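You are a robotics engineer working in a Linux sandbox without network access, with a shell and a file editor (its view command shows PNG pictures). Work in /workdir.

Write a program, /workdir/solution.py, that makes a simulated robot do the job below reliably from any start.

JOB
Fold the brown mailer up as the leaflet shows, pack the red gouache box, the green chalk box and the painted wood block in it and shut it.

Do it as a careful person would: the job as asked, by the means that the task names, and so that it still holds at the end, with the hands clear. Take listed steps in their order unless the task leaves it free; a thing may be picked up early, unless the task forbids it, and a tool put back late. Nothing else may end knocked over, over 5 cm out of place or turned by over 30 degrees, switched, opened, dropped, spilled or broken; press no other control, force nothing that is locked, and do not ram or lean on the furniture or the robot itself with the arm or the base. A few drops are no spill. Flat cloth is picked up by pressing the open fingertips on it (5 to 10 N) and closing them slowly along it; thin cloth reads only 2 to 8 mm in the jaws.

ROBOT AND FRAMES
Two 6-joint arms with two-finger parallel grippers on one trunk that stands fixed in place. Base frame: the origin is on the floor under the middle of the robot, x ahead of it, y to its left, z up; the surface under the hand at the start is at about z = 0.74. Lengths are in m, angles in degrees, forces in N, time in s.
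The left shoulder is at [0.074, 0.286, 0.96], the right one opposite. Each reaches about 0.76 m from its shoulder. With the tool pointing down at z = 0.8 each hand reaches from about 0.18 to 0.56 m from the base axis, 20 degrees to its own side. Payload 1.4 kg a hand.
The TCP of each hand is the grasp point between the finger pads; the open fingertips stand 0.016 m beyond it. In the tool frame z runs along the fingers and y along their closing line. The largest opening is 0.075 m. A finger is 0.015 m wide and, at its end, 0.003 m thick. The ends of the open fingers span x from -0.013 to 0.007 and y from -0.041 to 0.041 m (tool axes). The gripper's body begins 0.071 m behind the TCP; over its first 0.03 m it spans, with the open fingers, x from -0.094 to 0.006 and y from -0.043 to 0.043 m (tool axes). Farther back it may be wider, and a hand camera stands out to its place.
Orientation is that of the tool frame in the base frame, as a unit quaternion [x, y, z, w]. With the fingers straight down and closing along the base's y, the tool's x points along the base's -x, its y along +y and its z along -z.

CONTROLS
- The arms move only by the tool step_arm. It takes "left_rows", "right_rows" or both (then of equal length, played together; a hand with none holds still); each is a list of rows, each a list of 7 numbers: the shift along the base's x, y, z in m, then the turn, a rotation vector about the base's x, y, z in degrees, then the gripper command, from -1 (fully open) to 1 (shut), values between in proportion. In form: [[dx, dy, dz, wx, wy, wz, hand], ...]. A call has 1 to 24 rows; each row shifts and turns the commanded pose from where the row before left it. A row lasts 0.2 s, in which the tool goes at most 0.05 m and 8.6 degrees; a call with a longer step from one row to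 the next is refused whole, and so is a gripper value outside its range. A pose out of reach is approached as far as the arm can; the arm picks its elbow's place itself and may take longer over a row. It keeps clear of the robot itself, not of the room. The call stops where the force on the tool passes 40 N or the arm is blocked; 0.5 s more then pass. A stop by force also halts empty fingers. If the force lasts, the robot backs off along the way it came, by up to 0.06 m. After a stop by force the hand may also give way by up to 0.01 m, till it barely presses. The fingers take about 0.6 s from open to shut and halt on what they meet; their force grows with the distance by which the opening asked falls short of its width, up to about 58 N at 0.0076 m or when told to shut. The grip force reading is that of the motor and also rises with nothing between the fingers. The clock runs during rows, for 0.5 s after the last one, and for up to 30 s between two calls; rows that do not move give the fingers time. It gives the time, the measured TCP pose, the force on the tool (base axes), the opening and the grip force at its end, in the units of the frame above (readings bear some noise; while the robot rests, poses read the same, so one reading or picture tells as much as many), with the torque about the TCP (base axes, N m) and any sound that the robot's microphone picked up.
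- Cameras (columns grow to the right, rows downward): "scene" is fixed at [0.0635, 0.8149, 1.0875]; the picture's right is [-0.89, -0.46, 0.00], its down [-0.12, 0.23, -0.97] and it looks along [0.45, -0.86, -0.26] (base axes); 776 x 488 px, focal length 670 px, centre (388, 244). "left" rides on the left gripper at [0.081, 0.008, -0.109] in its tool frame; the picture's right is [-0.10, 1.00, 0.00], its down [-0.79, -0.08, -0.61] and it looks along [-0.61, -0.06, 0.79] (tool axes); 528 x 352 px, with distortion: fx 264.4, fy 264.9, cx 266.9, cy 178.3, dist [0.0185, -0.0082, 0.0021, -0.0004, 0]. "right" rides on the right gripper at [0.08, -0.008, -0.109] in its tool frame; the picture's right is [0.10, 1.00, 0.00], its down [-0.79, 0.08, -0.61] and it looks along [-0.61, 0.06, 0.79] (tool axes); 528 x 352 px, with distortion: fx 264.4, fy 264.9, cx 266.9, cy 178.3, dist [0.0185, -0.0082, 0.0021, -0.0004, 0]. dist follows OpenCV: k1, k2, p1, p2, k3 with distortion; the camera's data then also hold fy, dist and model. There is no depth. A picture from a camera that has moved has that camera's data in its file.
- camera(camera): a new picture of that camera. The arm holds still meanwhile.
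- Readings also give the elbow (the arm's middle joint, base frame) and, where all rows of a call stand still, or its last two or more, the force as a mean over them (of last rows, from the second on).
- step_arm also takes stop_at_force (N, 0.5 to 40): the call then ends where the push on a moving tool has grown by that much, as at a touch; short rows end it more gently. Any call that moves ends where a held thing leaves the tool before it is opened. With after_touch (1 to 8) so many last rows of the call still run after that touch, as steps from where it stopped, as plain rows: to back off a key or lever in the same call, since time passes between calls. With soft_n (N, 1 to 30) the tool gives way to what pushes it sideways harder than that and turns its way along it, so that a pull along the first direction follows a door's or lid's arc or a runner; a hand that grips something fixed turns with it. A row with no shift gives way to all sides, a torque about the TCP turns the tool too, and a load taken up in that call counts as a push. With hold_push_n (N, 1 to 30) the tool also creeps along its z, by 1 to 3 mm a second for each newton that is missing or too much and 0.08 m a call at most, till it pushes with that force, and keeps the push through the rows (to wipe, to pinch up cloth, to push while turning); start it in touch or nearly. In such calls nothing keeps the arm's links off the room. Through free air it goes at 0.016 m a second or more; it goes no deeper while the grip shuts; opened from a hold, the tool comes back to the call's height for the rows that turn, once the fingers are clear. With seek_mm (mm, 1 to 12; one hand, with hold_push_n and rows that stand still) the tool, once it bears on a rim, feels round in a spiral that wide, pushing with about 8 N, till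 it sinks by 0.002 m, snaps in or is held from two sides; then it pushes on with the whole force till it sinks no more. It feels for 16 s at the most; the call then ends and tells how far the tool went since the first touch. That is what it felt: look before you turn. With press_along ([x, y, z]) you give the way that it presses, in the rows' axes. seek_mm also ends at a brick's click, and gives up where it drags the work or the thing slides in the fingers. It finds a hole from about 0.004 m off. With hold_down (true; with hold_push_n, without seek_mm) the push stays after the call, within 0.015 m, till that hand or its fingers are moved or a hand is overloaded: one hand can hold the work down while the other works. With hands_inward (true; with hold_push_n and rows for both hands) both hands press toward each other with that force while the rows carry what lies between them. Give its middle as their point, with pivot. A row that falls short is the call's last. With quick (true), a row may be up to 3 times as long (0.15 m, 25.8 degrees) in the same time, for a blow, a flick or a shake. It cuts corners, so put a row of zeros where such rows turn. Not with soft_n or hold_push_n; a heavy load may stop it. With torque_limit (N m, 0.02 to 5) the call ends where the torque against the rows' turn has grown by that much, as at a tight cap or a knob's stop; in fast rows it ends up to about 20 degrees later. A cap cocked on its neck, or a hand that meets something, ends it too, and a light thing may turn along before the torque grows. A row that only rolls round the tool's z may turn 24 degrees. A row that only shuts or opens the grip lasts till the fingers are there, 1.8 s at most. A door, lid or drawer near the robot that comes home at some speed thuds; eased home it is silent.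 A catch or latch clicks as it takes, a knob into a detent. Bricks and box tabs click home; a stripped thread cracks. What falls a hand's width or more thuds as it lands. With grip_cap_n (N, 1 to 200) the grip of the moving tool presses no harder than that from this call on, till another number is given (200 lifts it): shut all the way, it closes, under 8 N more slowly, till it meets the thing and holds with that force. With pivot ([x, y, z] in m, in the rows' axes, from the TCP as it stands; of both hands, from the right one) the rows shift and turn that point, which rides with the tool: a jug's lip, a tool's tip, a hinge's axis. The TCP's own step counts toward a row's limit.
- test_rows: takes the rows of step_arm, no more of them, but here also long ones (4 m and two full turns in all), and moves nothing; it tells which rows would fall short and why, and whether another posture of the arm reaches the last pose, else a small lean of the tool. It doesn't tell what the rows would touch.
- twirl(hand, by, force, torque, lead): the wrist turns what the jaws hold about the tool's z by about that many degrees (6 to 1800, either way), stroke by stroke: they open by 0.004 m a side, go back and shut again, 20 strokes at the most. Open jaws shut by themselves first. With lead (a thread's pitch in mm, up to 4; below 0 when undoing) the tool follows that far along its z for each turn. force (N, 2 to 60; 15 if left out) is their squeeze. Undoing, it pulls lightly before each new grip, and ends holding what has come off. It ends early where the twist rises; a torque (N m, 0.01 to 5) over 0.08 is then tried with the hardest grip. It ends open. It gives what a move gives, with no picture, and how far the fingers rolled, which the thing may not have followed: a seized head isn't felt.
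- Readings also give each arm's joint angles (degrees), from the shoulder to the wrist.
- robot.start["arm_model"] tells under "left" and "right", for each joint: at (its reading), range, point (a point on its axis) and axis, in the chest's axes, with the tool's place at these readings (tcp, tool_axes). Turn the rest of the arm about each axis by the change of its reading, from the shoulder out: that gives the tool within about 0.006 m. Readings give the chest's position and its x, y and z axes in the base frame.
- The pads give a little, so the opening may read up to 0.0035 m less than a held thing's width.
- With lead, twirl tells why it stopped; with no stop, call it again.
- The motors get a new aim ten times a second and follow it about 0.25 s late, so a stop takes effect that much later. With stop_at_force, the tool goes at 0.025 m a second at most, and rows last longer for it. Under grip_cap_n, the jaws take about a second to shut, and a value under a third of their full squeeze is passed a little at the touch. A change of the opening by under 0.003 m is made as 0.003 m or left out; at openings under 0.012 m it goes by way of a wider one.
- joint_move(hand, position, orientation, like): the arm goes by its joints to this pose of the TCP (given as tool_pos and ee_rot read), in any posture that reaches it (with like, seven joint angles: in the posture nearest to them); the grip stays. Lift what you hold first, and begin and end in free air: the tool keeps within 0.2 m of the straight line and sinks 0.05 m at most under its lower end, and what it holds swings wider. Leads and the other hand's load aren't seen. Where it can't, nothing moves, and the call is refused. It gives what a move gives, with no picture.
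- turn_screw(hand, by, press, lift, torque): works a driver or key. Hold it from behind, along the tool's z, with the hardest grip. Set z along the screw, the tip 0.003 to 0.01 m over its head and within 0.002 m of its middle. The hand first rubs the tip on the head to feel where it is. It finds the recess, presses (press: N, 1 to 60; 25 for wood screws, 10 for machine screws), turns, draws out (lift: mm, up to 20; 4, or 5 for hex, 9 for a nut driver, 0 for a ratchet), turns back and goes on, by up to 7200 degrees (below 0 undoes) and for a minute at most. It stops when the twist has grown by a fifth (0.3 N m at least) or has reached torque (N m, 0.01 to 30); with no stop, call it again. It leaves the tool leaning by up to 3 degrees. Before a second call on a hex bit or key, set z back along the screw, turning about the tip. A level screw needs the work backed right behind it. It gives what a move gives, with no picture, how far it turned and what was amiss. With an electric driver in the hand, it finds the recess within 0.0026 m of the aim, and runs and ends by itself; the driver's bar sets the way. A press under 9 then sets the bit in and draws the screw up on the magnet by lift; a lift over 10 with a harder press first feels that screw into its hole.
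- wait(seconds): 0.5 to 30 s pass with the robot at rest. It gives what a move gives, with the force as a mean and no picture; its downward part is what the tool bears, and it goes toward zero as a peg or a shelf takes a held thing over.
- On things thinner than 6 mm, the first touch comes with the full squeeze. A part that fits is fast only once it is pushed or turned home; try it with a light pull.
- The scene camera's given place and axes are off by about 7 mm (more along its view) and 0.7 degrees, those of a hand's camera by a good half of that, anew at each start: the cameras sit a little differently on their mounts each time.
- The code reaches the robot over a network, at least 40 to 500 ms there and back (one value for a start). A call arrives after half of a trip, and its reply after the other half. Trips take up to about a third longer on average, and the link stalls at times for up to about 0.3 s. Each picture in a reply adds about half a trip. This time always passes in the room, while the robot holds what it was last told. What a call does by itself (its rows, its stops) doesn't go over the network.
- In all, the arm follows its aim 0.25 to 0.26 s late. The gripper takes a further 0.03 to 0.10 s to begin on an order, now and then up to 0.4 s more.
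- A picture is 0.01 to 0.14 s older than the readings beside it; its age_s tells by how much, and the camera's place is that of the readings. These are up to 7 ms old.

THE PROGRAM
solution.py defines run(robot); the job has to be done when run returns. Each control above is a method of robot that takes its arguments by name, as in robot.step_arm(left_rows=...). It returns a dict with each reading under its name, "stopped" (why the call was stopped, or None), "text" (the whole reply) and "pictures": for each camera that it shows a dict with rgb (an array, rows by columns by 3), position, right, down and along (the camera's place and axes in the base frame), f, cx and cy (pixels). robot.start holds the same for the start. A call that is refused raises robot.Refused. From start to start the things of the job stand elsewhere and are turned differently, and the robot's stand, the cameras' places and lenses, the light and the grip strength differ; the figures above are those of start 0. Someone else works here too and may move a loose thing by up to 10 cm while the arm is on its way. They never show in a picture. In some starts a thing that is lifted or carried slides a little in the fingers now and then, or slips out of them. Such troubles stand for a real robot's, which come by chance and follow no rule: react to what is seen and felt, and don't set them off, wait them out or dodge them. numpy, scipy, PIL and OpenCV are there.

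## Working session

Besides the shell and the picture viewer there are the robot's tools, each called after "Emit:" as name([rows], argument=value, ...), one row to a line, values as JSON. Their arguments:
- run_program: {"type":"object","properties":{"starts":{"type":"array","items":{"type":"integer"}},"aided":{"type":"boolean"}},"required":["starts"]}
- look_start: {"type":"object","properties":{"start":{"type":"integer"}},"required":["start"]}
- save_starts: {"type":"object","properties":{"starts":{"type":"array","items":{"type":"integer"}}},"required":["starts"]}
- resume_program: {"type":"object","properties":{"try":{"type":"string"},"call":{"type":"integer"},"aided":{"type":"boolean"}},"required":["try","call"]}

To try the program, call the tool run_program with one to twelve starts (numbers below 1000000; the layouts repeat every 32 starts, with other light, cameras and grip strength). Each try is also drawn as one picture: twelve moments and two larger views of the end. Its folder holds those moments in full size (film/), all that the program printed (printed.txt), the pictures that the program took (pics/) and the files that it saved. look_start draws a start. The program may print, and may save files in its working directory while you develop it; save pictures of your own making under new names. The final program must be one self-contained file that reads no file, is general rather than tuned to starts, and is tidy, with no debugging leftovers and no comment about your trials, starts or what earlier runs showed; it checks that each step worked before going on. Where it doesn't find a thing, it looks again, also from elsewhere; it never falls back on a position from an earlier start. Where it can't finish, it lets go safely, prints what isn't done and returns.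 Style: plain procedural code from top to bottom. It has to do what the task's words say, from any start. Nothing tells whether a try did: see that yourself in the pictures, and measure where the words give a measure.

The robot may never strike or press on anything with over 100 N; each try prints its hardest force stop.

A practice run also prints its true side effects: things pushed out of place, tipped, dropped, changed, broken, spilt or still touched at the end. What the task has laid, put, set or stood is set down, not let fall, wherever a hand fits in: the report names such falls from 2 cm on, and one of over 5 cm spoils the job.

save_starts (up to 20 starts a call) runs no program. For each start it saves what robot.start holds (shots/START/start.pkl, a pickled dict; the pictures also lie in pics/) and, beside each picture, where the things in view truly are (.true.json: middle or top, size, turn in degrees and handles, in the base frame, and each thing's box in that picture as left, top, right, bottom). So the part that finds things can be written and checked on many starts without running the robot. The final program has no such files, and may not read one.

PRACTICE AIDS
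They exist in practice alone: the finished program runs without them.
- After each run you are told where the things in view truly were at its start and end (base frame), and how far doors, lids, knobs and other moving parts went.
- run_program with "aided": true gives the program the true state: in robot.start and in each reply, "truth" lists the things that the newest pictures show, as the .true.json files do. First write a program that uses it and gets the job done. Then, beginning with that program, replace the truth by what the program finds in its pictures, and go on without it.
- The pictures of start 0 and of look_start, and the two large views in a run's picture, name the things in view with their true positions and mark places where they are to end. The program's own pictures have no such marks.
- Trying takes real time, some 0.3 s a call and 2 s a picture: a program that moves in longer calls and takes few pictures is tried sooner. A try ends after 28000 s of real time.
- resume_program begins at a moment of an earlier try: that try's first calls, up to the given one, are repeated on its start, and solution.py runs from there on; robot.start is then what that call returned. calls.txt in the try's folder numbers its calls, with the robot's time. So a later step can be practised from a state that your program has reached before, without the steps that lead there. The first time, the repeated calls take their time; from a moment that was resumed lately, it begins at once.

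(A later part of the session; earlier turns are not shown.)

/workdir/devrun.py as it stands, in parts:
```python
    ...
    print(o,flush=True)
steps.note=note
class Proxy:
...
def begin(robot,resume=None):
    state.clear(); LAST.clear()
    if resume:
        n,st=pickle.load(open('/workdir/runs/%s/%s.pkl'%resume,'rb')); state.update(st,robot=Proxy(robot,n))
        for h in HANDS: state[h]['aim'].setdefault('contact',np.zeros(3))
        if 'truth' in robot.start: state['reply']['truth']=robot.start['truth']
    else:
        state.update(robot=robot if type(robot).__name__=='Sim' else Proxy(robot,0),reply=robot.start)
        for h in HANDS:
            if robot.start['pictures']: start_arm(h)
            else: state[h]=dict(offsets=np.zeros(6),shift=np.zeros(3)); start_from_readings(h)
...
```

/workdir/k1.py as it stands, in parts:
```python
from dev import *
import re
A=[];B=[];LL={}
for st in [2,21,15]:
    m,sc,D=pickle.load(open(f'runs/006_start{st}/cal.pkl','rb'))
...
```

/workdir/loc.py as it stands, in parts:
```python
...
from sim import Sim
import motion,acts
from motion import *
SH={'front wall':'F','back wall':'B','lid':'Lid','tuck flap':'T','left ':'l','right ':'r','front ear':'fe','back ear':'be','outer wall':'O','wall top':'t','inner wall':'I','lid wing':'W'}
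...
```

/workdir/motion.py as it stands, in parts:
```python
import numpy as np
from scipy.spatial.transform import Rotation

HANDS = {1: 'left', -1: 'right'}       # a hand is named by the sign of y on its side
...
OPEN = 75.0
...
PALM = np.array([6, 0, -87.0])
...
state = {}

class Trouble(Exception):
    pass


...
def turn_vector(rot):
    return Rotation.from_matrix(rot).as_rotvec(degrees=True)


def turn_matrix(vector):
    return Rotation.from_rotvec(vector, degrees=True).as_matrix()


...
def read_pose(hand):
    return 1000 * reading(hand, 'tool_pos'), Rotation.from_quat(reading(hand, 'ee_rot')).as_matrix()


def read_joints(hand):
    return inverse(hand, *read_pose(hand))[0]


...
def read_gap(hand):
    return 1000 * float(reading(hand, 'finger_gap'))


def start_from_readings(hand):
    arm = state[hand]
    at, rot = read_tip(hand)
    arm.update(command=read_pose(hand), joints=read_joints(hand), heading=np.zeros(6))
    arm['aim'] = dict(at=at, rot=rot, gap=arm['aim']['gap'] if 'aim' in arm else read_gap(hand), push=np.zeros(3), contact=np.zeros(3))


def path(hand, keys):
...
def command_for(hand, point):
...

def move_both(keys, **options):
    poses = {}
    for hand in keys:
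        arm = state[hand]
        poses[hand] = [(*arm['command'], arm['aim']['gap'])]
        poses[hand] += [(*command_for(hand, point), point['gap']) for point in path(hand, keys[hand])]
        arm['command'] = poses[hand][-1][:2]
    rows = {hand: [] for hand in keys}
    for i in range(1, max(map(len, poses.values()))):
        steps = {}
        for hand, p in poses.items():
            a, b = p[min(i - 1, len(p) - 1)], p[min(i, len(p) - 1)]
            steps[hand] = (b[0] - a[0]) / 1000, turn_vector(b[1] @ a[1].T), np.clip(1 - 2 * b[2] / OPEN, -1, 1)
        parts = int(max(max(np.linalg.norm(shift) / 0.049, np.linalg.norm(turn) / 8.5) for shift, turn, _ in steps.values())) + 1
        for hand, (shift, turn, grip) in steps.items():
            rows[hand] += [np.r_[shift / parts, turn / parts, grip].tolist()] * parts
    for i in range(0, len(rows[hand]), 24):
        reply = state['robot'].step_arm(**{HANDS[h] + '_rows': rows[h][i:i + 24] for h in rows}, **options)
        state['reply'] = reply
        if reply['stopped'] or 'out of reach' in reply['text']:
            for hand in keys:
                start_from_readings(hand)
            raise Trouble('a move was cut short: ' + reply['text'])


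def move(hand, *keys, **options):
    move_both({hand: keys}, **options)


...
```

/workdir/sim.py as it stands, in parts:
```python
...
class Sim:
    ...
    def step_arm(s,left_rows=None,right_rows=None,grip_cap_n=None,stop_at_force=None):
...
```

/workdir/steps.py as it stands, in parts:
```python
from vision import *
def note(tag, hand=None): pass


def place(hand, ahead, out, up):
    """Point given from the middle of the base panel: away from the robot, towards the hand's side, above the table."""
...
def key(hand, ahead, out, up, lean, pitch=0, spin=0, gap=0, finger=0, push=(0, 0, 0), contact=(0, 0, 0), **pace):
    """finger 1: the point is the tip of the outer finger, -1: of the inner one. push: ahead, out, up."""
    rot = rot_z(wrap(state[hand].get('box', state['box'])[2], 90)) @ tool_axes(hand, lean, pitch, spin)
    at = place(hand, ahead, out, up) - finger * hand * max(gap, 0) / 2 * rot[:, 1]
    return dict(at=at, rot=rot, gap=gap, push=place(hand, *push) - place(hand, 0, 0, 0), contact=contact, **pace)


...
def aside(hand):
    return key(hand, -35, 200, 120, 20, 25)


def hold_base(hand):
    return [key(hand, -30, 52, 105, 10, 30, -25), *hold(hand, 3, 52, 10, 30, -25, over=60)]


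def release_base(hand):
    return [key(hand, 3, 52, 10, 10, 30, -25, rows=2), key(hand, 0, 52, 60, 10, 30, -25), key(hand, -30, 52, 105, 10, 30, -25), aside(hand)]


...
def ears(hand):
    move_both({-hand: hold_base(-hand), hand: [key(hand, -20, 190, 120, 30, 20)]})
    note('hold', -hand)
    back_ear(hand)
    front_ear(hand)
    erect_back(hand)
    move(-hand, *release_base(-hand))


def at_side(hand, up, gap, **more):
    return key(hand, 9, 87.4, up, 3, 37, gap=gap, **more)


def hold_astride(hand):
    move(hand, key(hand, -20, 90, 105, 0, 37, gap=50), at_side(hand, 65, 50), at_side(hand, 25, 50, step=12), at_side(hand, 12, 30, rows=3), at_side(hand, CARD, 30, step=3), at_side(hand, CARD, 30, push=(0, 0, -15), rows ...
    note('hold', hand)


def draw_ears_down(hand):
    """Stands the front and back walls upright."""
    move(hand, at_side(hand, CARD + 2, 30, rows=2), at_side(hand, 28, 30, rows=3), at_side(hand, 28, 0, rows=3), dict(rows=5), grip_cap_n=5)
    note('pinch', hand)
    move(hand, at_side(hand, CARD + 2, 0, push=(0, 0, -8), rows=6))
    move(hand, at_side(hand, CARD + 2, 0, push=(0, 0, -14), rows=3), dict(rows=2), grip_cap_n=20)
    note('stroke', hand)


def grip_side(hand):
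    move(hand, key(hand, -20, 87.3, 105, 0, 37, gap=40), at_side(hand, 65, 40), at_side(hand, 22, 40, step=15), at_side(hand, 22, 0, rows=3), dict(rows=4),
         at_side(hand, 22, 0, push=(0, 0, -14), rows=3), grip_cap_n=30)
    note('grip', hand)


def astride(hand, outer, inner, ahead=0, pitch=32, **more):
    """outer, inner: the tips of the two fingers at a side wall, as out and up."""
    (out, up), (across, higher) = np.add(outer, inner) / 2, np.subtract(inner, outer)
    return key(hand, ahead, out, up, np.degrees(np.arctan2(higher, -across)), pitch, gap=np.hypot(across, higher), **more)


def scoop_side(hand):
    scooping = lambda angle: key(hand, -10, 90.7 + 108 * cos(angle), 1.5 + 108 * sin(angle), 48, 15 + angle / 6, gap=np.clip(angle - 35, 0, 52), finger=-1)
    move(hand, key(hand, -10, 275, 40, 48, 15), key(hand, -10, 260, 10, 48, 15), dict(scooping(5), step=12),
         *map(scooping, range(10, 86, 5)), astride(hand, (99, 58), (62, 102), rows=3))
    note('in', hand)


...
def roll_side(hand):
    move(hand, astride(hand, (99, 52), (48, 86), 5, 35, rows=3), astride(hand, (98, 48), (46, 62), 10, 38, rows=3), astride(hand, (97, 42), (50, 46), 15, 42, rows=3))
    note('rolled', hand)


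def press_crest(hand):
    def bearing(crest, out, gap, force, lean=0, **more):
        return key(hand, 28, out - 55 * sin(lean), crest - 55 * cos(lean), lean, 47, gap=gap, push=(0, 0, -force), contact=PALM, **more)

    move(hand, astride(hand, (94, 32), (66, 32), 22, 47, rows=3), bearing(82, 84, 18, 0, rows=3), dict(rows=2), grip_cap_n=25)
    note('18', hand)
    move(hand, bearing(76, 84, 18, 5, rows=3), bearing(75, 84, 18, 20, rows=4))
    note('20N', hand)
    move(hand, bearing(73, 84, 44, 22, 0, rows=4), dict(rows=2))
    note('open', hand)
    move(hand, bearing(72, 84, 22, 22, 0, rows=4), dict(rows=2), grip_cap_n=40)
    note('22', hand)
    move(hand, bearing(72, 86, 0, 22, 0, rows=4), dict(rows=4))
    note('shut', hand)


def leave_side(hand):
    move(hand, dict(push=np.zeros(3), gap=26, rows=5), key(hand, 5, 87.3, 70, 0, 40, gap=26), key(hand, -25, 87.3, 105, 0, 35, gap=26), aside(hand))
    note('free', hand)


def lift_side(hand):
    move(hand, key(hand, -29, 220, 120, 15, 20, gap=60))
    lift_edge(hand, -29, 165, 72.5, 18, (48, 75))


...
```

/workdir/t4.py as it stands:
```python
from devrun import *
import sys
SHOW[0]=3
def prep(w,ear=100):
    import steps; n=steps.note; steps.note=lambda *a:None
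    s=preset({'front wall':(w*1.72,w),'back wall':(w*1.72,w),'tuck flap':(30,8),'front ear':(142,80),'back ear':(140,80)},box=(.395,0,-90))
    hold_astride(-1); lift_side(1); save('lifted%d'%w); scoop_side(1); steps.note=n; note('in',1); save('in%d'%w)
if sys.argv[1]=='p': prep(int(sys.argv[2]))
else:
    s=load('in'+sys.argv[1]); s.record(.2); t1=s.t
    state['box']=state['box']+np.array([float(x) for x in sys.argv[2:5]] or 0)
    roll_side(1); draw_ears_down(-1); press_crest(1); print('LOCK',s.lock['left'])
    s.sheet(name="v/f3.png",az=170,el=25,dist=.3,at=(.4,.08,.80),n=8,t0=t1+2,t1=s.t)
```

```bash
cd /workdir && ./last
```

```text
/workdir/runs/041_start15
154 334 hold   r e(7,-3,3) w2 F(5,0,19) g30 rbe=81 rfe=92 B=79 F=87 box(-1,-4,0)
157 344 top    l e(-1,-2,-4) w1 F(1,5,0) g60 rfe=94 lI=27 lt=18 lfe=85 F=92 lbe=82 box(-5,-7,-1)
160 355 top    l e(-3,-5,-7) w2 F(-1,5,2) g60 lI=58 lO=2
161 357 set    l e(-2,3,-5) w2 F(3,0,-2) g60 lI=26 lt=5 lO=0
MARK lifted call 161 real 123
_force: [-1.3, -0.5, 0.0]
left_moment: [-0.04, -0.04, 0.03]
left_finger_gap: 0.0198
left_gripper_force: 0.0
left_joint angles: [-16.0, 40.2, 0.0, 120.3, 14.4, 37.1, -2.8]
left_elbow: [0.2431, 0.3529, 1.1621]
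right_tool_pos: [0.4091, -0.0994, 0.7531]
right_ee_rot: [-0.041, 0.948, -0.004, 0.316]
right_contact_force: [-0.4, -0.7, 2.8]
right_moment: [-0.01, 0.07, -0.01]
right_finger_gap: 0.0301
right_gripper_force: 0.1
right_joint angles: [35.2, 33.0, 0.0, 125.5, -10.6, 109.3, 24.6]
right_elbow: [0.194, -0.2061, 1.1811]
left joints allow a turn about the tool's z of: [120.0, -130.0]
chest position: [-0.0001, -0.0, 0.96]
chest axes: [[1.0, -0.0001, 0.0001], [0.0001, 1.0, 0.0], [-0.0001, 0.0, 1.0]]
stops so far: 1, the hardest at 40 N
stopped in row 11 (left hand): the force on the tool passed its limit at 40 N (the readings are from after the stop); the commanded pose is now the measured one
MARK failed call 162 real 136
```

```bash
cd /workdir && python3 - <<'EOF'
s=open('steps.py').read()
s=s.replace("key(hand, 9, 87.4, up, 3, 37, gap=gap, **more)","key(hand, 3, 87.4, up, 3, 32, gap=gap, **more)")
s=s.replace("key(hand, -20, 90, 105, 0, 37, gap=50)","key(hand, -25, 90, 105, 0, 32, gap=50)")
s=s.replace("move(hand, key(hand, -10, 275, 40, 48, 15), key(hand, -10, 260, 10, 48, 15), dict(scooping(5), step=12),","move(hand, key(hand, -10, 275, 45, 48, 15), key(hand, -10, 270, 25, 48, 15, rows=4), key(hand, -10, 250, 12, 48, 15, rows=3), dict(scooping(6), step=12),")
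open('steps.py','w').write(s)
EOF
python3 t4.py p 78 | tail -1 | cut -c1-200;  python3 t4.py 78 | cut -c1-200
```

```text
 13  39 in     l e(-3,0,-2) w1 F(0,0,0) g58 lbe=90 lfe=90 lO=90 lt=6 lI=56 box(4,2,1)  {rf-1|rO 32 lf1|table 19 lf1|lI 9} <>
 14  41 rolled l e(-2,-2,0) w1 F(-1,0,1) g47 F=77 B=77 T=9 rbe=80 rfe=81 lbe=90 lfe=90 lO=90 lt=10 lI=119 box(4,3,1)  {rf-1|rO 30 lf1|lO 6} <>
 15  44 pinch  r e(2,1,2) w1 F(0,-1,0) g4 rfe=88 lI=122 box(3,2,2) tilt1 CLEAR41  {rf-1|rO 30 rf-1|rfe 5 rf1|rfe 5} <>
 17  48 stroke r e(5,-2,19) w2 F(-12,4,43) g3 F=82 rbe=83 rfe=90 rO=3 lI=124 box(6,3,1) tilt3 CLEAR43  {rf1|rfe 14 rf-1|rfe 14 rf-1|rbe 28} <>
 18  50 18     l e(-5,2,5) w1 F(-14,7,22) g20 B=79 rfe=92 rO=1 lt=38 lI=126 box(10,4,-1)  {lf-1|lI 18 rf1|rfe 14 rf-1|rfe 20 rf-1|rbe 35 lf1|lO 19} <lfe|lO 4 lbe|lO 12 lbe|lI 174 lbe|lt 130 lfe|lI 6>
 19  52 20N    l e(1,2,1) w1 F(-9,4,28) g20 F=84 rbe=85 lt=48 lI=122 box(12,4,-2)  {lf1|lO 9 lf-1|lI 15 rf1|rfe 22 rf-1|rfe 21 rf-1|rbe 28 lbody|lt 9} <lbe|lt 141 lbe|lI 165 lfe|lO 4>
 20  54 open   l e(-7,-2,-6) w2 F(-9,0,32) g44 rfe=94 lI=108  {lbody|lt 21 lf1|lO 7 lf-1|lI 10 rf1|rfe 21 rf-1|rfe 21 rf-1|rbe 33 lbody|lO 16 lbody|F 22} <lbe|lt 136 lbe|lI 155 lfe|lI 3>
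 21  56 22     l e(-6,0,-5) w1 F(-8,-1,31) g24 lI=118  {lbody|F 11 lbody|lO 19 lbody|lt 31 lf-1|lI 12 rf1|rfe 20 rf-1|rfe 20 rf-1|rbe 32 lf1|lO 17} <lbe|lO 4 lbe|lt 139 lbe|lI 135 lfe|lI 4>
 22  58 shut   l e(-6,5,-5) w1 F(-4,10,9) g9 lt=56 lI=124  {lbody|F 21 lbody|lO 51 lbody|lt 32 lf1|lO 38 lf-1|lI 53 rf1|rfe 21 rf-1|rfe 23 rf-1|rbe 41} <lfe|lO 23 lfe|lI 112 lbe|lO 7 lbe|lt 301 lbe|lI
LOCK False
```

Emit:
resume_program(try="runs/034_start15", call=151, aided=true)

```text
start 15: the program ran to its end; ended at 385 s after 21 calls; force stops 0; side effects: order box is still touched; order box right front ear is still touched; order box left side is still touched; order box left inner is still touched; order box right back ear is still touched; order box left roll is still touched; picture: runs/042_start15/film.png
truly, at the start (base frame, m): brown mailer middle [0.4, -0.052, 0.741], turned -86.0 degrees; red gouache box middle [0.382, -0.353, 0.748], turned -162.0 degrees; brown mailer inside top [0.404, -0.051, 0.743], turned -86.0 degrees; green chalk box middle [0.55, -0.374, 0.748], turned -155.0 degrees; painted wood block middle [0.47, 0.342, 0.748], turned 14.0 degrees; brown mailer left front ear middle [0.303, 0.055, 0.741], turned to -0.0 degrees (shut 90.0, open 0.0); brown mailer left outer wall middle [0.391, 0.074, 0.741], turned to -0.0 degrees (shut 90.0, open 0.0); brown mailer left wall top middle [0.389, 0.111, 0.741], turned to 0.0 degrees (shut 90.0, open 0.0); brown mailer left inner wall middle [0.386, 0.149, 0.741], turned to 0.0 degrees (shut 90.0, open 0.0); brown mailer front wall middle [0.309, -0.058, 0.741], turned to 0.0 degrees (shut 90.0, open 0.0); brown mailer left back ear middle [0.482, 0.067, 0.741], turned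 to 0.0 degrees (shut 90.0, open 0.0); brown mailer right front ear middle [0.318, -0.17, 0.741], turned to -0.0 degrees (shut 90.0, open 0.0); brown mailer back wall middle [0.491, -0.045, 0.741], turned to -0.0 degrees (shut 90.0, open 0.0); brown mailer right outer wall middle [0.408, -0.177, 0.741], turned to -0.0 degrees (shut 90.0, open 0.0); brown mailer left lid wing middle [0.573, 0.065, 0.741], turned to 0.0 degrees (shut 90.0, open 0.0); brown mailer right wall top middle [0.411, -0.215, 0.741], turned to 0.0 degrees (shut 90.0, open 0.0)
truly, at the end (base frame, m): brown mailer middle [0.4, -0.009, 0.741], turned -93.0 degrees; red gouache box middle [0.382, -0.353, 0.748], turned -162.0 degrees; brown mailer inside top [0.404, -0.009, 0.743], turned -93.0 degrees; green chalk box middle [0.55, -0.374, 0.748], turned -155.0 degrees; painted wood block middle [0.47, 0.342, 0.748], turned 14.0 degrees; brown mailer left inner wall middle [0.404, 0.067, 0.782], turned to 113.4 degrees (shut 90.0, open 0.0); brown mailer left outer wall middle [0.405, 0.082, 0.776], turned to 90.0 degrees (shut 90.0, open 0.0); brown mailer left back ear middle [0.443, 0.076, 0.779], turned to 90.4 degrees (shut 90.0, open 0.0); brown mailer right front ear middle [0.364, -0.093, 0.774], turned to 92.1 degrees (shut 90.0, open 0.0); brown mailer left wall top middle [0.405, 0.079, 0.813], turned to 50.8 degrees (shut 90.0, open 0.0); brown mailer right outer wall middle [0.392, -0.134, 0.742], turned to 0.6 degrees (shut 90.0, open 0.0); brown mailer left front ear middle [0.374, 0.08, 0.774], turned to 89.6 degrees (shut 90.0, open 0.0); brown mailer right back ear middle [0.433, -0.103, 0.779], turned to 79.8 degrees (shut 90.0, open 0.0); brown mailer right wall top middle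 [0.39, -0.172, 0.742], turned to 0.1 degrees (shut 90.0, open 0.0); brown mailer back wall middle [0.463, -0.013, 0.776], turned to 78.9 degrees (shut 90.0, open 0.0); brown mailer front wall middle [0.344, -0.005, 0.776], turned to 91.2 degrees (shut 90.0, open 0.0)
truly, parts that move: brown mailer left front ear turns from 90 (shut) to 0 (open) degrees: -0 at the start, -0 to 91.7 on the way, 89.6 at the end; brown mailer left outer wall turns from 90 (shut) to 0 (open) degrees: -0 at the start, -0.2 to 90.4 on the way, 90 at the end; brown mailer left wall top turns from 90 (shut) to 0 (open) degrees: 0 at the start, -0.1 to 50.8 on the way, 50.8 at the end; brown mailer left inner wall turns from 90 (shut) to 0 (open) degrees: 0 at the start, -0.1 to 125.8 on the way, 113.4 at the end; brown mailer front wall turns from 90 (shut) to 0 (open) degrees: 0 at the start, 0 to 91.5 on the way, 91.2 at the end; brown mailer left back ear turns from 90 (shut) to 0 (open) degrees: 0 at the start, 0 to 90.5 on the way, 90.4 at the end; brown mailer right front ear turns from 90 (shut) to 0 (open) degrees: -0 at the start, -0 to 92.2 on the way, 92.1 at the end; brown mailer back wall turns from 90 (shut) to 0 (open) degrees: -0 at the start, -0 to 80.3 on the way, 78.9 at the end
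```

```bash
cd /workdir && ./last
```

```text
/workdir/runs/042_start15
154 334 hold   r e(-6,1,1) w2 F(-4,0,25) g30 rfe=84 rbe=80 F=76 B=80 lfe=85 box(-1,-4,0)
157 343 top    l e(-2,-1,-3) w1 F(0,5,1) g60 lI=30 lt=16
160 354 top    l e(-2,-5,-7) w2 F(-1,4,1) g60 lI=63 lO=2 lbe=82
161 357 set    l e(1,0,-3) w1 F(3,-1,0) g60 lI=29 lt=3 lO=0
MARK lifted call 161 real 159
163 366 in     l e(0,-1,-2) w1 F(-1,2,2) g58 lt=10 lI=48 lO=88 lfe=89 lbe=89
164 368 rolled l e(2,-3,2) w1 F(-2,2,2) g47 lI=112 lt=15 lO=90 B=78
MARK rolled call 164 real 217
165 373 pinch  r e(-3,0,-2) w2 F(0,0,0) g3 lI=115 rfe=91 lO=88
167 376 stroke r e(-3,0,-1) w2 F(-3,0,21) g3 lI=118 lt=12 F=92
      inn-1=118 top-1=12 fro+1=92 out-1=88 bac-1=89 out+1=1 fro-1=89 bac+1=80 top+1=0 back=78 front=92 tips up [44, 4]
169 379 18     l e(1,-1,6) w2 F(-6,2,8) g22 lI=126 lO=90 lt=36 lfe=92 box(2,-5,-2)
170 381 20N    l e(2,2,2) w2 F(-4,4,24) g20 lI=123 rfe=92 lt=43 lfe=90
171 383 open   l e(-1,-5,-1) w2 F(-3,-2,27) g43 lI=106 lO=89 lt=40
, -0.027, 0.4]
left_contact_force: [-1.8, 1.2, 7.7]
left_mean force: [-5.05, 2.68, 28.92]
left_moment: [-0.16, 0.51, 0.0]
left_finger_gap: 0.0229
left_gripper_force: 8.2
left_joint angles: [39.5, 30.6, 0.0, 130.1, -22.3, 115.0, 28.8]
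left_elbow: [0.1791, 0.2018, 1.187]
right_tool_pos: [0.393, -0.103, 0.754]
right_ee_rot: [-0.05, 0.964, -0.016, 0.261]
right_contact_force: [-2.0, 0.1, 4.1]
right_mean force: [-4.09, 0.02, 21.22]
right_moment: [-0.1, -0.4, -0.05]
right_finger_gap: 0.0028
right_gripper_force: 16.6
right_joint angles: [35.2, 32.4, 0.0, 122.6, -0.3, 107.1, 25.3]
right_elbow: [0.1922, -0.2068, 1.183]
left joints allow a turn about the tool's z of: [150.0, -90.0]
chest position: [-0.0003, 0.0, 0.9599]
chest axes: [[1.0, 0.0, 0.0003], [0.0, 1.0, -0.0001], [-0.0003, 0.0001, 1.0]]
stopped in row 6 (left hand): the held thing left the tool; the commanded pose is now the measured one
MARK failed call 172 real 361
```

```bash
cd /workdir
python3 - <<'EOF'
s=open('motion.py').read()
a=s.index('def move_both('); b=s.index('def move(hand')
s=s[:a]+'''def rows_through(poses):
    """Rows that take each hand through its commanded poses, and for each row the number of the pose that it heads for."""
    rows, targets = {hand: [] for hand in poses}, []
    for i in range(1, max(map(len, poses.values()))):
        steps = {}
        for hand, p in poses.items():
            a, b = p[min(i - 1, len(p) - 1)], p[min(i, len(p) - 1)]
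            steps[hand] = (b[0] - a[0]) / 1000, turn_vector(b[1] @ a[1].T), np.clip(1 - 2 * b[2] / OPEN, -1, 1)
        parts = int(max(max(np.linalg.norm(shift) / 0.049, np.linalg.norm(turn) / 8.5) for shift, turn, _ in steps.values())) + 1
        targets += [i] * parts
        for hand, (shift, turn, grip) in steps.items():
            rows[hand] += [np.r_[shift / parts, turn / parts, grip].tolist()] * parts
    return rows, targets


def play(poses, options):
    """Gives the number of the pose at which the robot stopped, or None."""
    rows, targets = rows_through(poses)
    for first in range(0, len(targets), 24):
        reply = state['robot'].step_arm(**{HANDS[hand] + '_rows': rows[hand][first:first + 24] for hand in rows}, **options)
        state['reply'] = reply
        if reply['stopped'] or 'out of reach' in reply['text']:
            row = re.search(r'row (\\d+)', reply['text'])
            return targets[first + (int(row[1]) - 1 if row else 0)]


def move_both(keys, **options):
    poses = {hand: [(*command_for(hand, point), point['gap']) for point in path(hand, keys[hand])] for hand in keys}
    for _ in range(4):
        stop = play({hand: [state[hand]['command'], *poses[hand]] for hand in keys}, options)
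        if stop is None:
            for hand in keys:
                state[hand]['command'] = poses[hand][-1]
            return
        for hand in keys:
            poses[hand] = poses[hand][min(stop, len(poses[hand])) - 1:]
        if 'left the tool' not in state['reply']['text']:
            break
        for hand in HANDS:
            state[hand]['command'] = (*read_pose(hand), state[hand]['aim']['gap'])
        poses.update({hand: [other] for hand in () for other in ()})
    for hand in HANDS:
        start_from_readings(hand)
    raise Trouble('a move was cut short: ' + state['reply']['text'].split('\\n')[-1])


'''+s[b:]
s=s.replace("import numpy as np\n","import re\nimport numpy as np\n",1)
open('motion.py','w').write(s)
EOF
grep -n "stopped in row" -r runs/0[34]*/printed.txt | cut -c1-260; grep -n "out of reach" -r runs/0*/printed.txt | cut -c1-300 | head -5; tail -3 runs/042_start15/calls.txt | cut -c1-300
```

```text
runs/036_start15/printed.txt:32:stopped in row 7 (left hand): the arm was blocked; the commanded pose is now the measured one
runs/039_start15/printed.txt:70:stopped in row 11 (right hand): the force on the tool passed its limit at 40 N (the readings are from after the stop); the commanded pose is now the measured one
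runs/041_start15/printed.txt:24:stopped in row 11 (left hand): the force on the tool passed its limit at 40 N (the readings are from after the stop); the commanded pose is now the measured one
runs/042_start15/printed.txt:35:stopped in row 6 (left hand): the held thing left the tool; the commanded pose is now the measured one
runs/008_start21/printed.txt:1:NOTE left hand out of reach, approached as far as the arm can: row 10 (row 10: the arm would meet the robot's body; short by 0.005 m and 0.0 degrees)
runs/008_start21/printed.txt:4:NOTE left hand out of reach, approached as far as the arm can: row 1 (row 1: the arm would meet the robot's body; short by 0.008 m and 0.0 degrees)
runs/027_start15/printed.txt:32:right hand out of reach, approached as far as the arm can: row 11 (row 11: the arm would meet the other arm; short by 0.004 m and 0.0 degrees)
170 380.8 s step_arm
171 382.6 s step_arm
172 385.0 s step_arm
```

```bash
cd /workdir && python3 - <<'EOF'
s=open('motion.py').read()
a=s.index('def move_both('); b=s.index('def move(hand')
s=s[:a]+'''def between(first, last, count):
    turn = turn_vector(last[1] @ first[1].T)
    return [(first[0] + t * (last[0] - first[0]), turn_matrix(t * turn) @ first[1], last[2]) for t in np.linspace(0, 1, count + 1)]


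def move_both(keys, **options):
    """After a stop the robot takes its measured poses as commanded ones, so both hands go on from there."""
    poses = {hand: [state[hand]['command']] + [(*command_for(hand, point), point['gap']) for point in path(hand, keys[hand])] for hand in keys}
    for hand in keys:
        state[hand]['command'] = poses[hand][-1]
    for attempt in range(4):
        stop = play(poses, options)
        if stop is None:
            return
        reason = state['reply']['text'].split('\\n')[-1]
        note('STOP ' + reason[:70])
        if not state['reply']['stopped'] or (attempt and 'left the tool' not in reason):
            break
        rest = {hand: poses.get(hand, [])[stop:] or [state[hand]['command']] for hand in HANDS}
        poses = {hand: between(read_pose(hand), rest[hand][0], 4) + rest[hand][1:] for hand in HANDS}
    for hand in HANDS:
        start_from_readings(hand)
    raise Trouble('a move was cut short: ' + reason)


'''+s[b:]
s=s.replace("""    arm.update(command=read_pose(hand), joints=read_joints(hand), heading=np.zeros(6))
    arm['aim'] = dict(at=at, rot=rot, gap=arm['aim']['gap'] if 'aim' in arm else read_gap(hand), push=np.zeros(3), contact=np.zeros(3))
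""","""    gap = arm['aim']['gap'] if 'aim' in arm else read_gap(hand)
    arm.update(command=(*read_pose(hand), gap), joints=read_joints(hand), heading=np.zeros(6))
    arm['aim'] = dict(at=at, rot=rot, gap=gap, push=np.zeros(3), contact=np.zeros(3))
""")
s=s.replace("class Trouble(Exception):","def note(tag, hand=None): pass\n\n\nclass Trouble(Exception):")
open('motion.py','w').write(s)
s=open('devrun.py').read()
s=s.replace("steps.note=note","import motion\nsteps.note=motion.note=note")
s=s.replace("for h in HANDS: state[h]['aim'].setdefault('contact',np.zeros(3))","for h in HANDS: state[h]['aim'].setdefault('contact',np.zeros(3)); state[h]['command']=(*state[h]['command'][:2],state[h]['aim']['gap'])")
open('devrun.py','w').write(s)
s=open('steps.py').read()
s=s.replace("def note(tag, hand=None): pass\n","")
a=s.index('def at_side('); b=s.index('def grip_side(')
s=s[:a]+'''def at_side(hand, up, gap, **more):
    return key(hand, 9, 87.4, up, 0, 37, gap=gap, **more)


def bearing(hand, top, gap, force=0, ahead=28, out=87.4, lean=0, **more):
    """Fingers astride a side of the box, the edge of the palm at the given height above its front part."""
    return key(hand, ahead, out, top - 55, lean, 47, gap=gap, push=(0, 0, -force), contact=PALM, **more)


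def draw_ears_down(hand):
    """Stands both walls upright: the fingers draw the back ear down while the palm bears on the front ear."""
    move(hand, key(hand, -10, 90, 100, 3, 42, gap=50), bearing(hand, 125, 50, ahead=34, lean=3), bearing(hand, 86, 50, ahead=36, lean=3, step=12), bearing(hand, 86, 0, ahead=36, lean=3, rows=3), dict(rows=4), grip_cap_n=6)
    note('pinch', hand)
    move(hand, bearing(hand, 69, 0, 3, lean=3, rows=5), bearing(hand, 66, 0, 14, lean=3, rows=4))
    note('stroke', hand)


'''+s[b:]
a=s.index('def press_crest('); b=s.index('def leave_side(')
s=s[:a]+'''def press_crest(hand):
    move(hand, astride(hand, (94, 32), (66, 32), 22, 47, rows=3), bearing(hand, 82, 18, out=84, rows=3), dict(rows=2), grip_cap_n=25)
    note('18', hand)
    move(hand, bearing(hand, 76, 18, 5, out=84, rows=3), bearing(hand, 75, 18, 20, out=84, rows=4))
    note('20N', hand)
    move(hand, bearing(hand, 73, 44, 22, out=84, rows=4), dict(rows=2))
    note('open', hand)
    move(hand, bearing(hand, 72, 22, 22, out=84, rows=4), dict(rows=2), grip_cap_n=40)
    note('22', hand)
    move(hand, bearing(hand, 72, 0, 22, out=86, rows=4), dict(rows=4))
    note('shut', hand)


'''+s[b:]
s=s.replace("""    return [key(hand, 3, 52, 10, 10, 30, -25, rows=2), key(hand, 0, 52, 60, 10, 30, -25), key(hand, -30, 52, 105, 10, 30, -25), aside(hand)]""",
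"""    return [key(hand, 3, 52, 10, 10, 30, -25, rows=2), key(hand, 0, 52, 60, 10, 30, -25), key(hand, -30, 60, 105, 10, 30, -25)]""")
s=s.replace("    move(-hand, *release_base(-hand))\n","    move(-hand, *release_base(-hand), aside(-hand))\n")
open('steps.py','w').write(s)
s=open('t4.py').read()
s=s.replace("hold_astride(-1); lift_side(1)","move(-1,*hold_base(-1)); lift_side(1)").replace("roll_side(1); draw","roll_side(1); move(-1,*release_base(-1)); draw").replace("'front ear':(142,80)","'front ear':(150,83)")
open('t4.py','w').write(s)
EOF
(python3 t4.py p 74 >/dev/null &) ; python3 t4.py p 80 | tail -1 | cut -c1-200; sleep 2; python3 t4.py 80 | cut -c1-170;  python3 t4.py 74 | cut -c1-170; for e in "5 0 0" "-5 0 0" "0 4 2" "0 -4 -2"; do python3 t4.py 74 $e | grep -E "stroke|open|LOCK" | cut -c1-110; done
```

```text
 13  38 in     l e(-5,0,-2) w1 F(0,0,0) g58 B=79 lbe=89 lfe=89 lO=87 lt=6 lI=59 box(3,2,0)  {lf1|table 18 lf1|lI 9} <>
 14  40 rolled l e(-2,-2,1) w1 F(-1,0,1) g47 F=80 B=79 T=9 rbe=80 rfe=84 lbe=90 lfe=92 lO=90 lt=11 lI=120 box(3,2,0)  {lf1|lO 7} <lfe|lO 3>
 16  47 pinch  r e(-1,1,-2) w1 F(0,-1,0) g3 rbe=88 rO=2 lfe=90 lI=124 box(5,1,-1) tilt2 CLEAR8  {rf1|base 15 rf-1|base 15 rf-1|rbe 3 rf1|rbe 4} <>
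 17  49 stroke r e(15,1,16) w5 F(0,1,16) g3 F=87 B=76 rbe=90 rfe=86 tilt2  {rf1|rbe 4 rf-1|rbe 7 rf-1|rfe 10} <>
 18  51 18     l e(-7,-6,11) w2 F(-11,4,15) g31 rbe=87 rfe=82 lt=22 lI=129 box(8,1,-3)  {lf-1|lI 18 rf1|rbe 6 rf-1|rfe 17 rf-1|rbe 6 lf1|lO 23} <lbe|lO 10 lbe|lI 169 lbe|
 19  53 20N    l e(-3,-2,10) w3 F(-13,4,31) g20 F=89 lt=39 box(10,0,-4)  {lf1|lO 16 lf-1|lI 21 rf1|rbe 7 rf-1|rfe 20 rf-1|rbe 6} <lbe|lt 202 lbe|lI 260 lfe|lO 4>
 20  55 open   l e(-3,-11,-2) w3 F(0,0,24) g44 lI=111  {lf1|lO 17 lf-1|lI 19 rf1|rbe 7 rf-1|rfe 17 rf-1|rbe 6 lbody|lt 20 lbody|lI 5 lf-1|F 12} <lbe|lt 203 lbe|lI 259 lbe
 21  57 22     l e(-3,-8,-2) w2 F(0,-5,24) g34 lI=119  {lbody|lt 34 lbody|lI 6 lf-1|F 31 lf-1|lI 15 rf1|rbe 5 rf-1|rfe 18 rf-1|rbe 6 lf1|lO 20} <lbe|lO 5 lbe|lt 176 lbe|l
 22  59 shut   l e(-2,-7,-2) w2 F(2,-3,19) g31 rfe=80 lI=121 box(10,2,-5)  {lbody|lt 26 lf1|lO 20 lf-1|F 32 lf-1|lI 15 rf1|rbe 4 rf-1|rfe 17 rf-1|rbe 6} <lbe|lt 193 lbe|l
LOCK False
 14  40 rolled l e(-1,-2,2) w0 F(-1,0,2) g47 F=74 B=73 T=9 rbe=80 rfe=84 lbe=92 lfe=93 lO=91 lt=11 lI=118 box(3,2,0)  {lf1|lO 6 lf-1|lI 4} <lbe|lO 3 lfe|lI 11 lbe|lI 14>
 16  47 pinch  r e(-1,2,-2) w1 F(0,0,1) g3 rbe=88 lbe=90 lfe=90 box(5,1,-1) tilt1 CLEAR8  {rf1|base 15 rf-1|base 15 rf-1|rbe 5 rf1|rbe 6} <lbe|lt 4 lbe|lI 7>
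 17  49 stroke r e(14,0,16) w4 F(-1,2,18) g4 F=79  {rf1|rbe 5 rf-1|rbe 8 rf-1|rfe 14} <lbe|lt 4 lbe|lI 7>
 18  51 18     l e(-6,-11,19) w3 F(-15,3,19) g38 rfe=81 lI=127 box(9,1,-3)  {lf-1|lI 21 rf1|rbe 4 rf-1|rfe 18 rf-1|rbe 5 lf1|lO 26} <lbe|lO 6 lbe|lt 74 lbe|lI 190>
 19  53 20N    l e(-1,-10,19) w4 F(-16,6,37) g36 F=81 lfe=91 lt=17 box(11,0,-4)  {lf1|lO 14 lf-1|lI 24 rf1|rbe 4 rf-1|rfe 20 rf-1|rbe 5} <lbe|lO 8 lbe|lt 121 lbe|lI 255 l
 20  55 open   l e(3,-16,3) w4 F(-1,-4,17) g46 lt=22 lI=120  {lf1|lO 14 lf-1|lI 26 rf1|rbe 4 rf-1|rfe 16 rf-1|rbe 7 lbody|lI 6} <lfe|lO 6 lfe|lI 3 lbe|lt 138 lbe|lI 268 l
 21  57 22     l e(3,-15,4) w5 F(5,-5,19) g43 F=83 rfe=80 lI=123  {lbody|lI 73 lf1|lO 22 lf-1|lI 39 rf1|rbe 3 rf-1|rfe 16 rf-1|rbe 3 lbody|lt 15} <lbe|lO 20 lbe|lt 145 lb
 22  59 shut   l e(2,-17,4) w5 F(-11,-7,30) g43 rbe=86 box(10,0,-5)  {lbody|lt 8 lbody|lI 45 lf1|lO 20 lf-1|lI 37 rf-1|rfe 15} <lbe|lO 17 lbe|lt 146 lbe|lI 221>
LOCK False
 17  49 stroke r e(11,1,14) w4 F(-2,1,18) g3 F=77 tilt1  {rf1|rbe 5 rf-1|rbe 7 rf-1|rfe 13} <lbe|lt 3 lbe|lI 8
 20  55 open   l e(1,-16,7) w4 F(-11,0,32) g45 F=79 rbe=86 rfe=79 lt=24 lI=119  {lf1|lO 14 lf-1|lI 24 rf1|rbe 
LOCK False
 17  49 stroke r e(4,0,9) w3 F(0,0,17) g3 B=81 rfe=87 tilt1  {rf1|rbe 6 rf-1|rbe 7 rbody|rfe 15} <lbe|lt 4 lbe
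 20  55 open   l e(-3,-11,-5) w3 F(-2,1,26) g44 lfe=89 lO=89 lt=38 lI=112  {lf1|lO 11 lf-1|lI 20 rbody|rfe 26 
LOCK False
 17  49 stroke r e(4,1,7) w3 F(-3,0,17) g3 B=81 tilt1  {rf1|rbe 5 rf-1|rbe 8 rbody|rfe 9} <>
 20  55 open   l e(-4,-10,-4) w3 F(-7,0,24) g44 lI=110  {lf1|lO 20 lf-1|lI 23 rbody|rfe 24 rf1|rbe 4 rf-1|rbe 
LOCK False
 17  49 stroke r e(9,0,11) w4 F(-1,-1,15) g4 rbe=89 rfe=87 tilt1  {lf1|lO 23 lf-1|lI 22 rf1|rbe 6 rf-1|rbe 9 r
 20  55 open   l e(7,-27,36) w6 F(-23,5,42) g53 box(22,-5,-6)  {lf1|lO 28 lf-1|lI 31 rbody|rfe 28 rf1|rbe 4 rf
LOCK False
```

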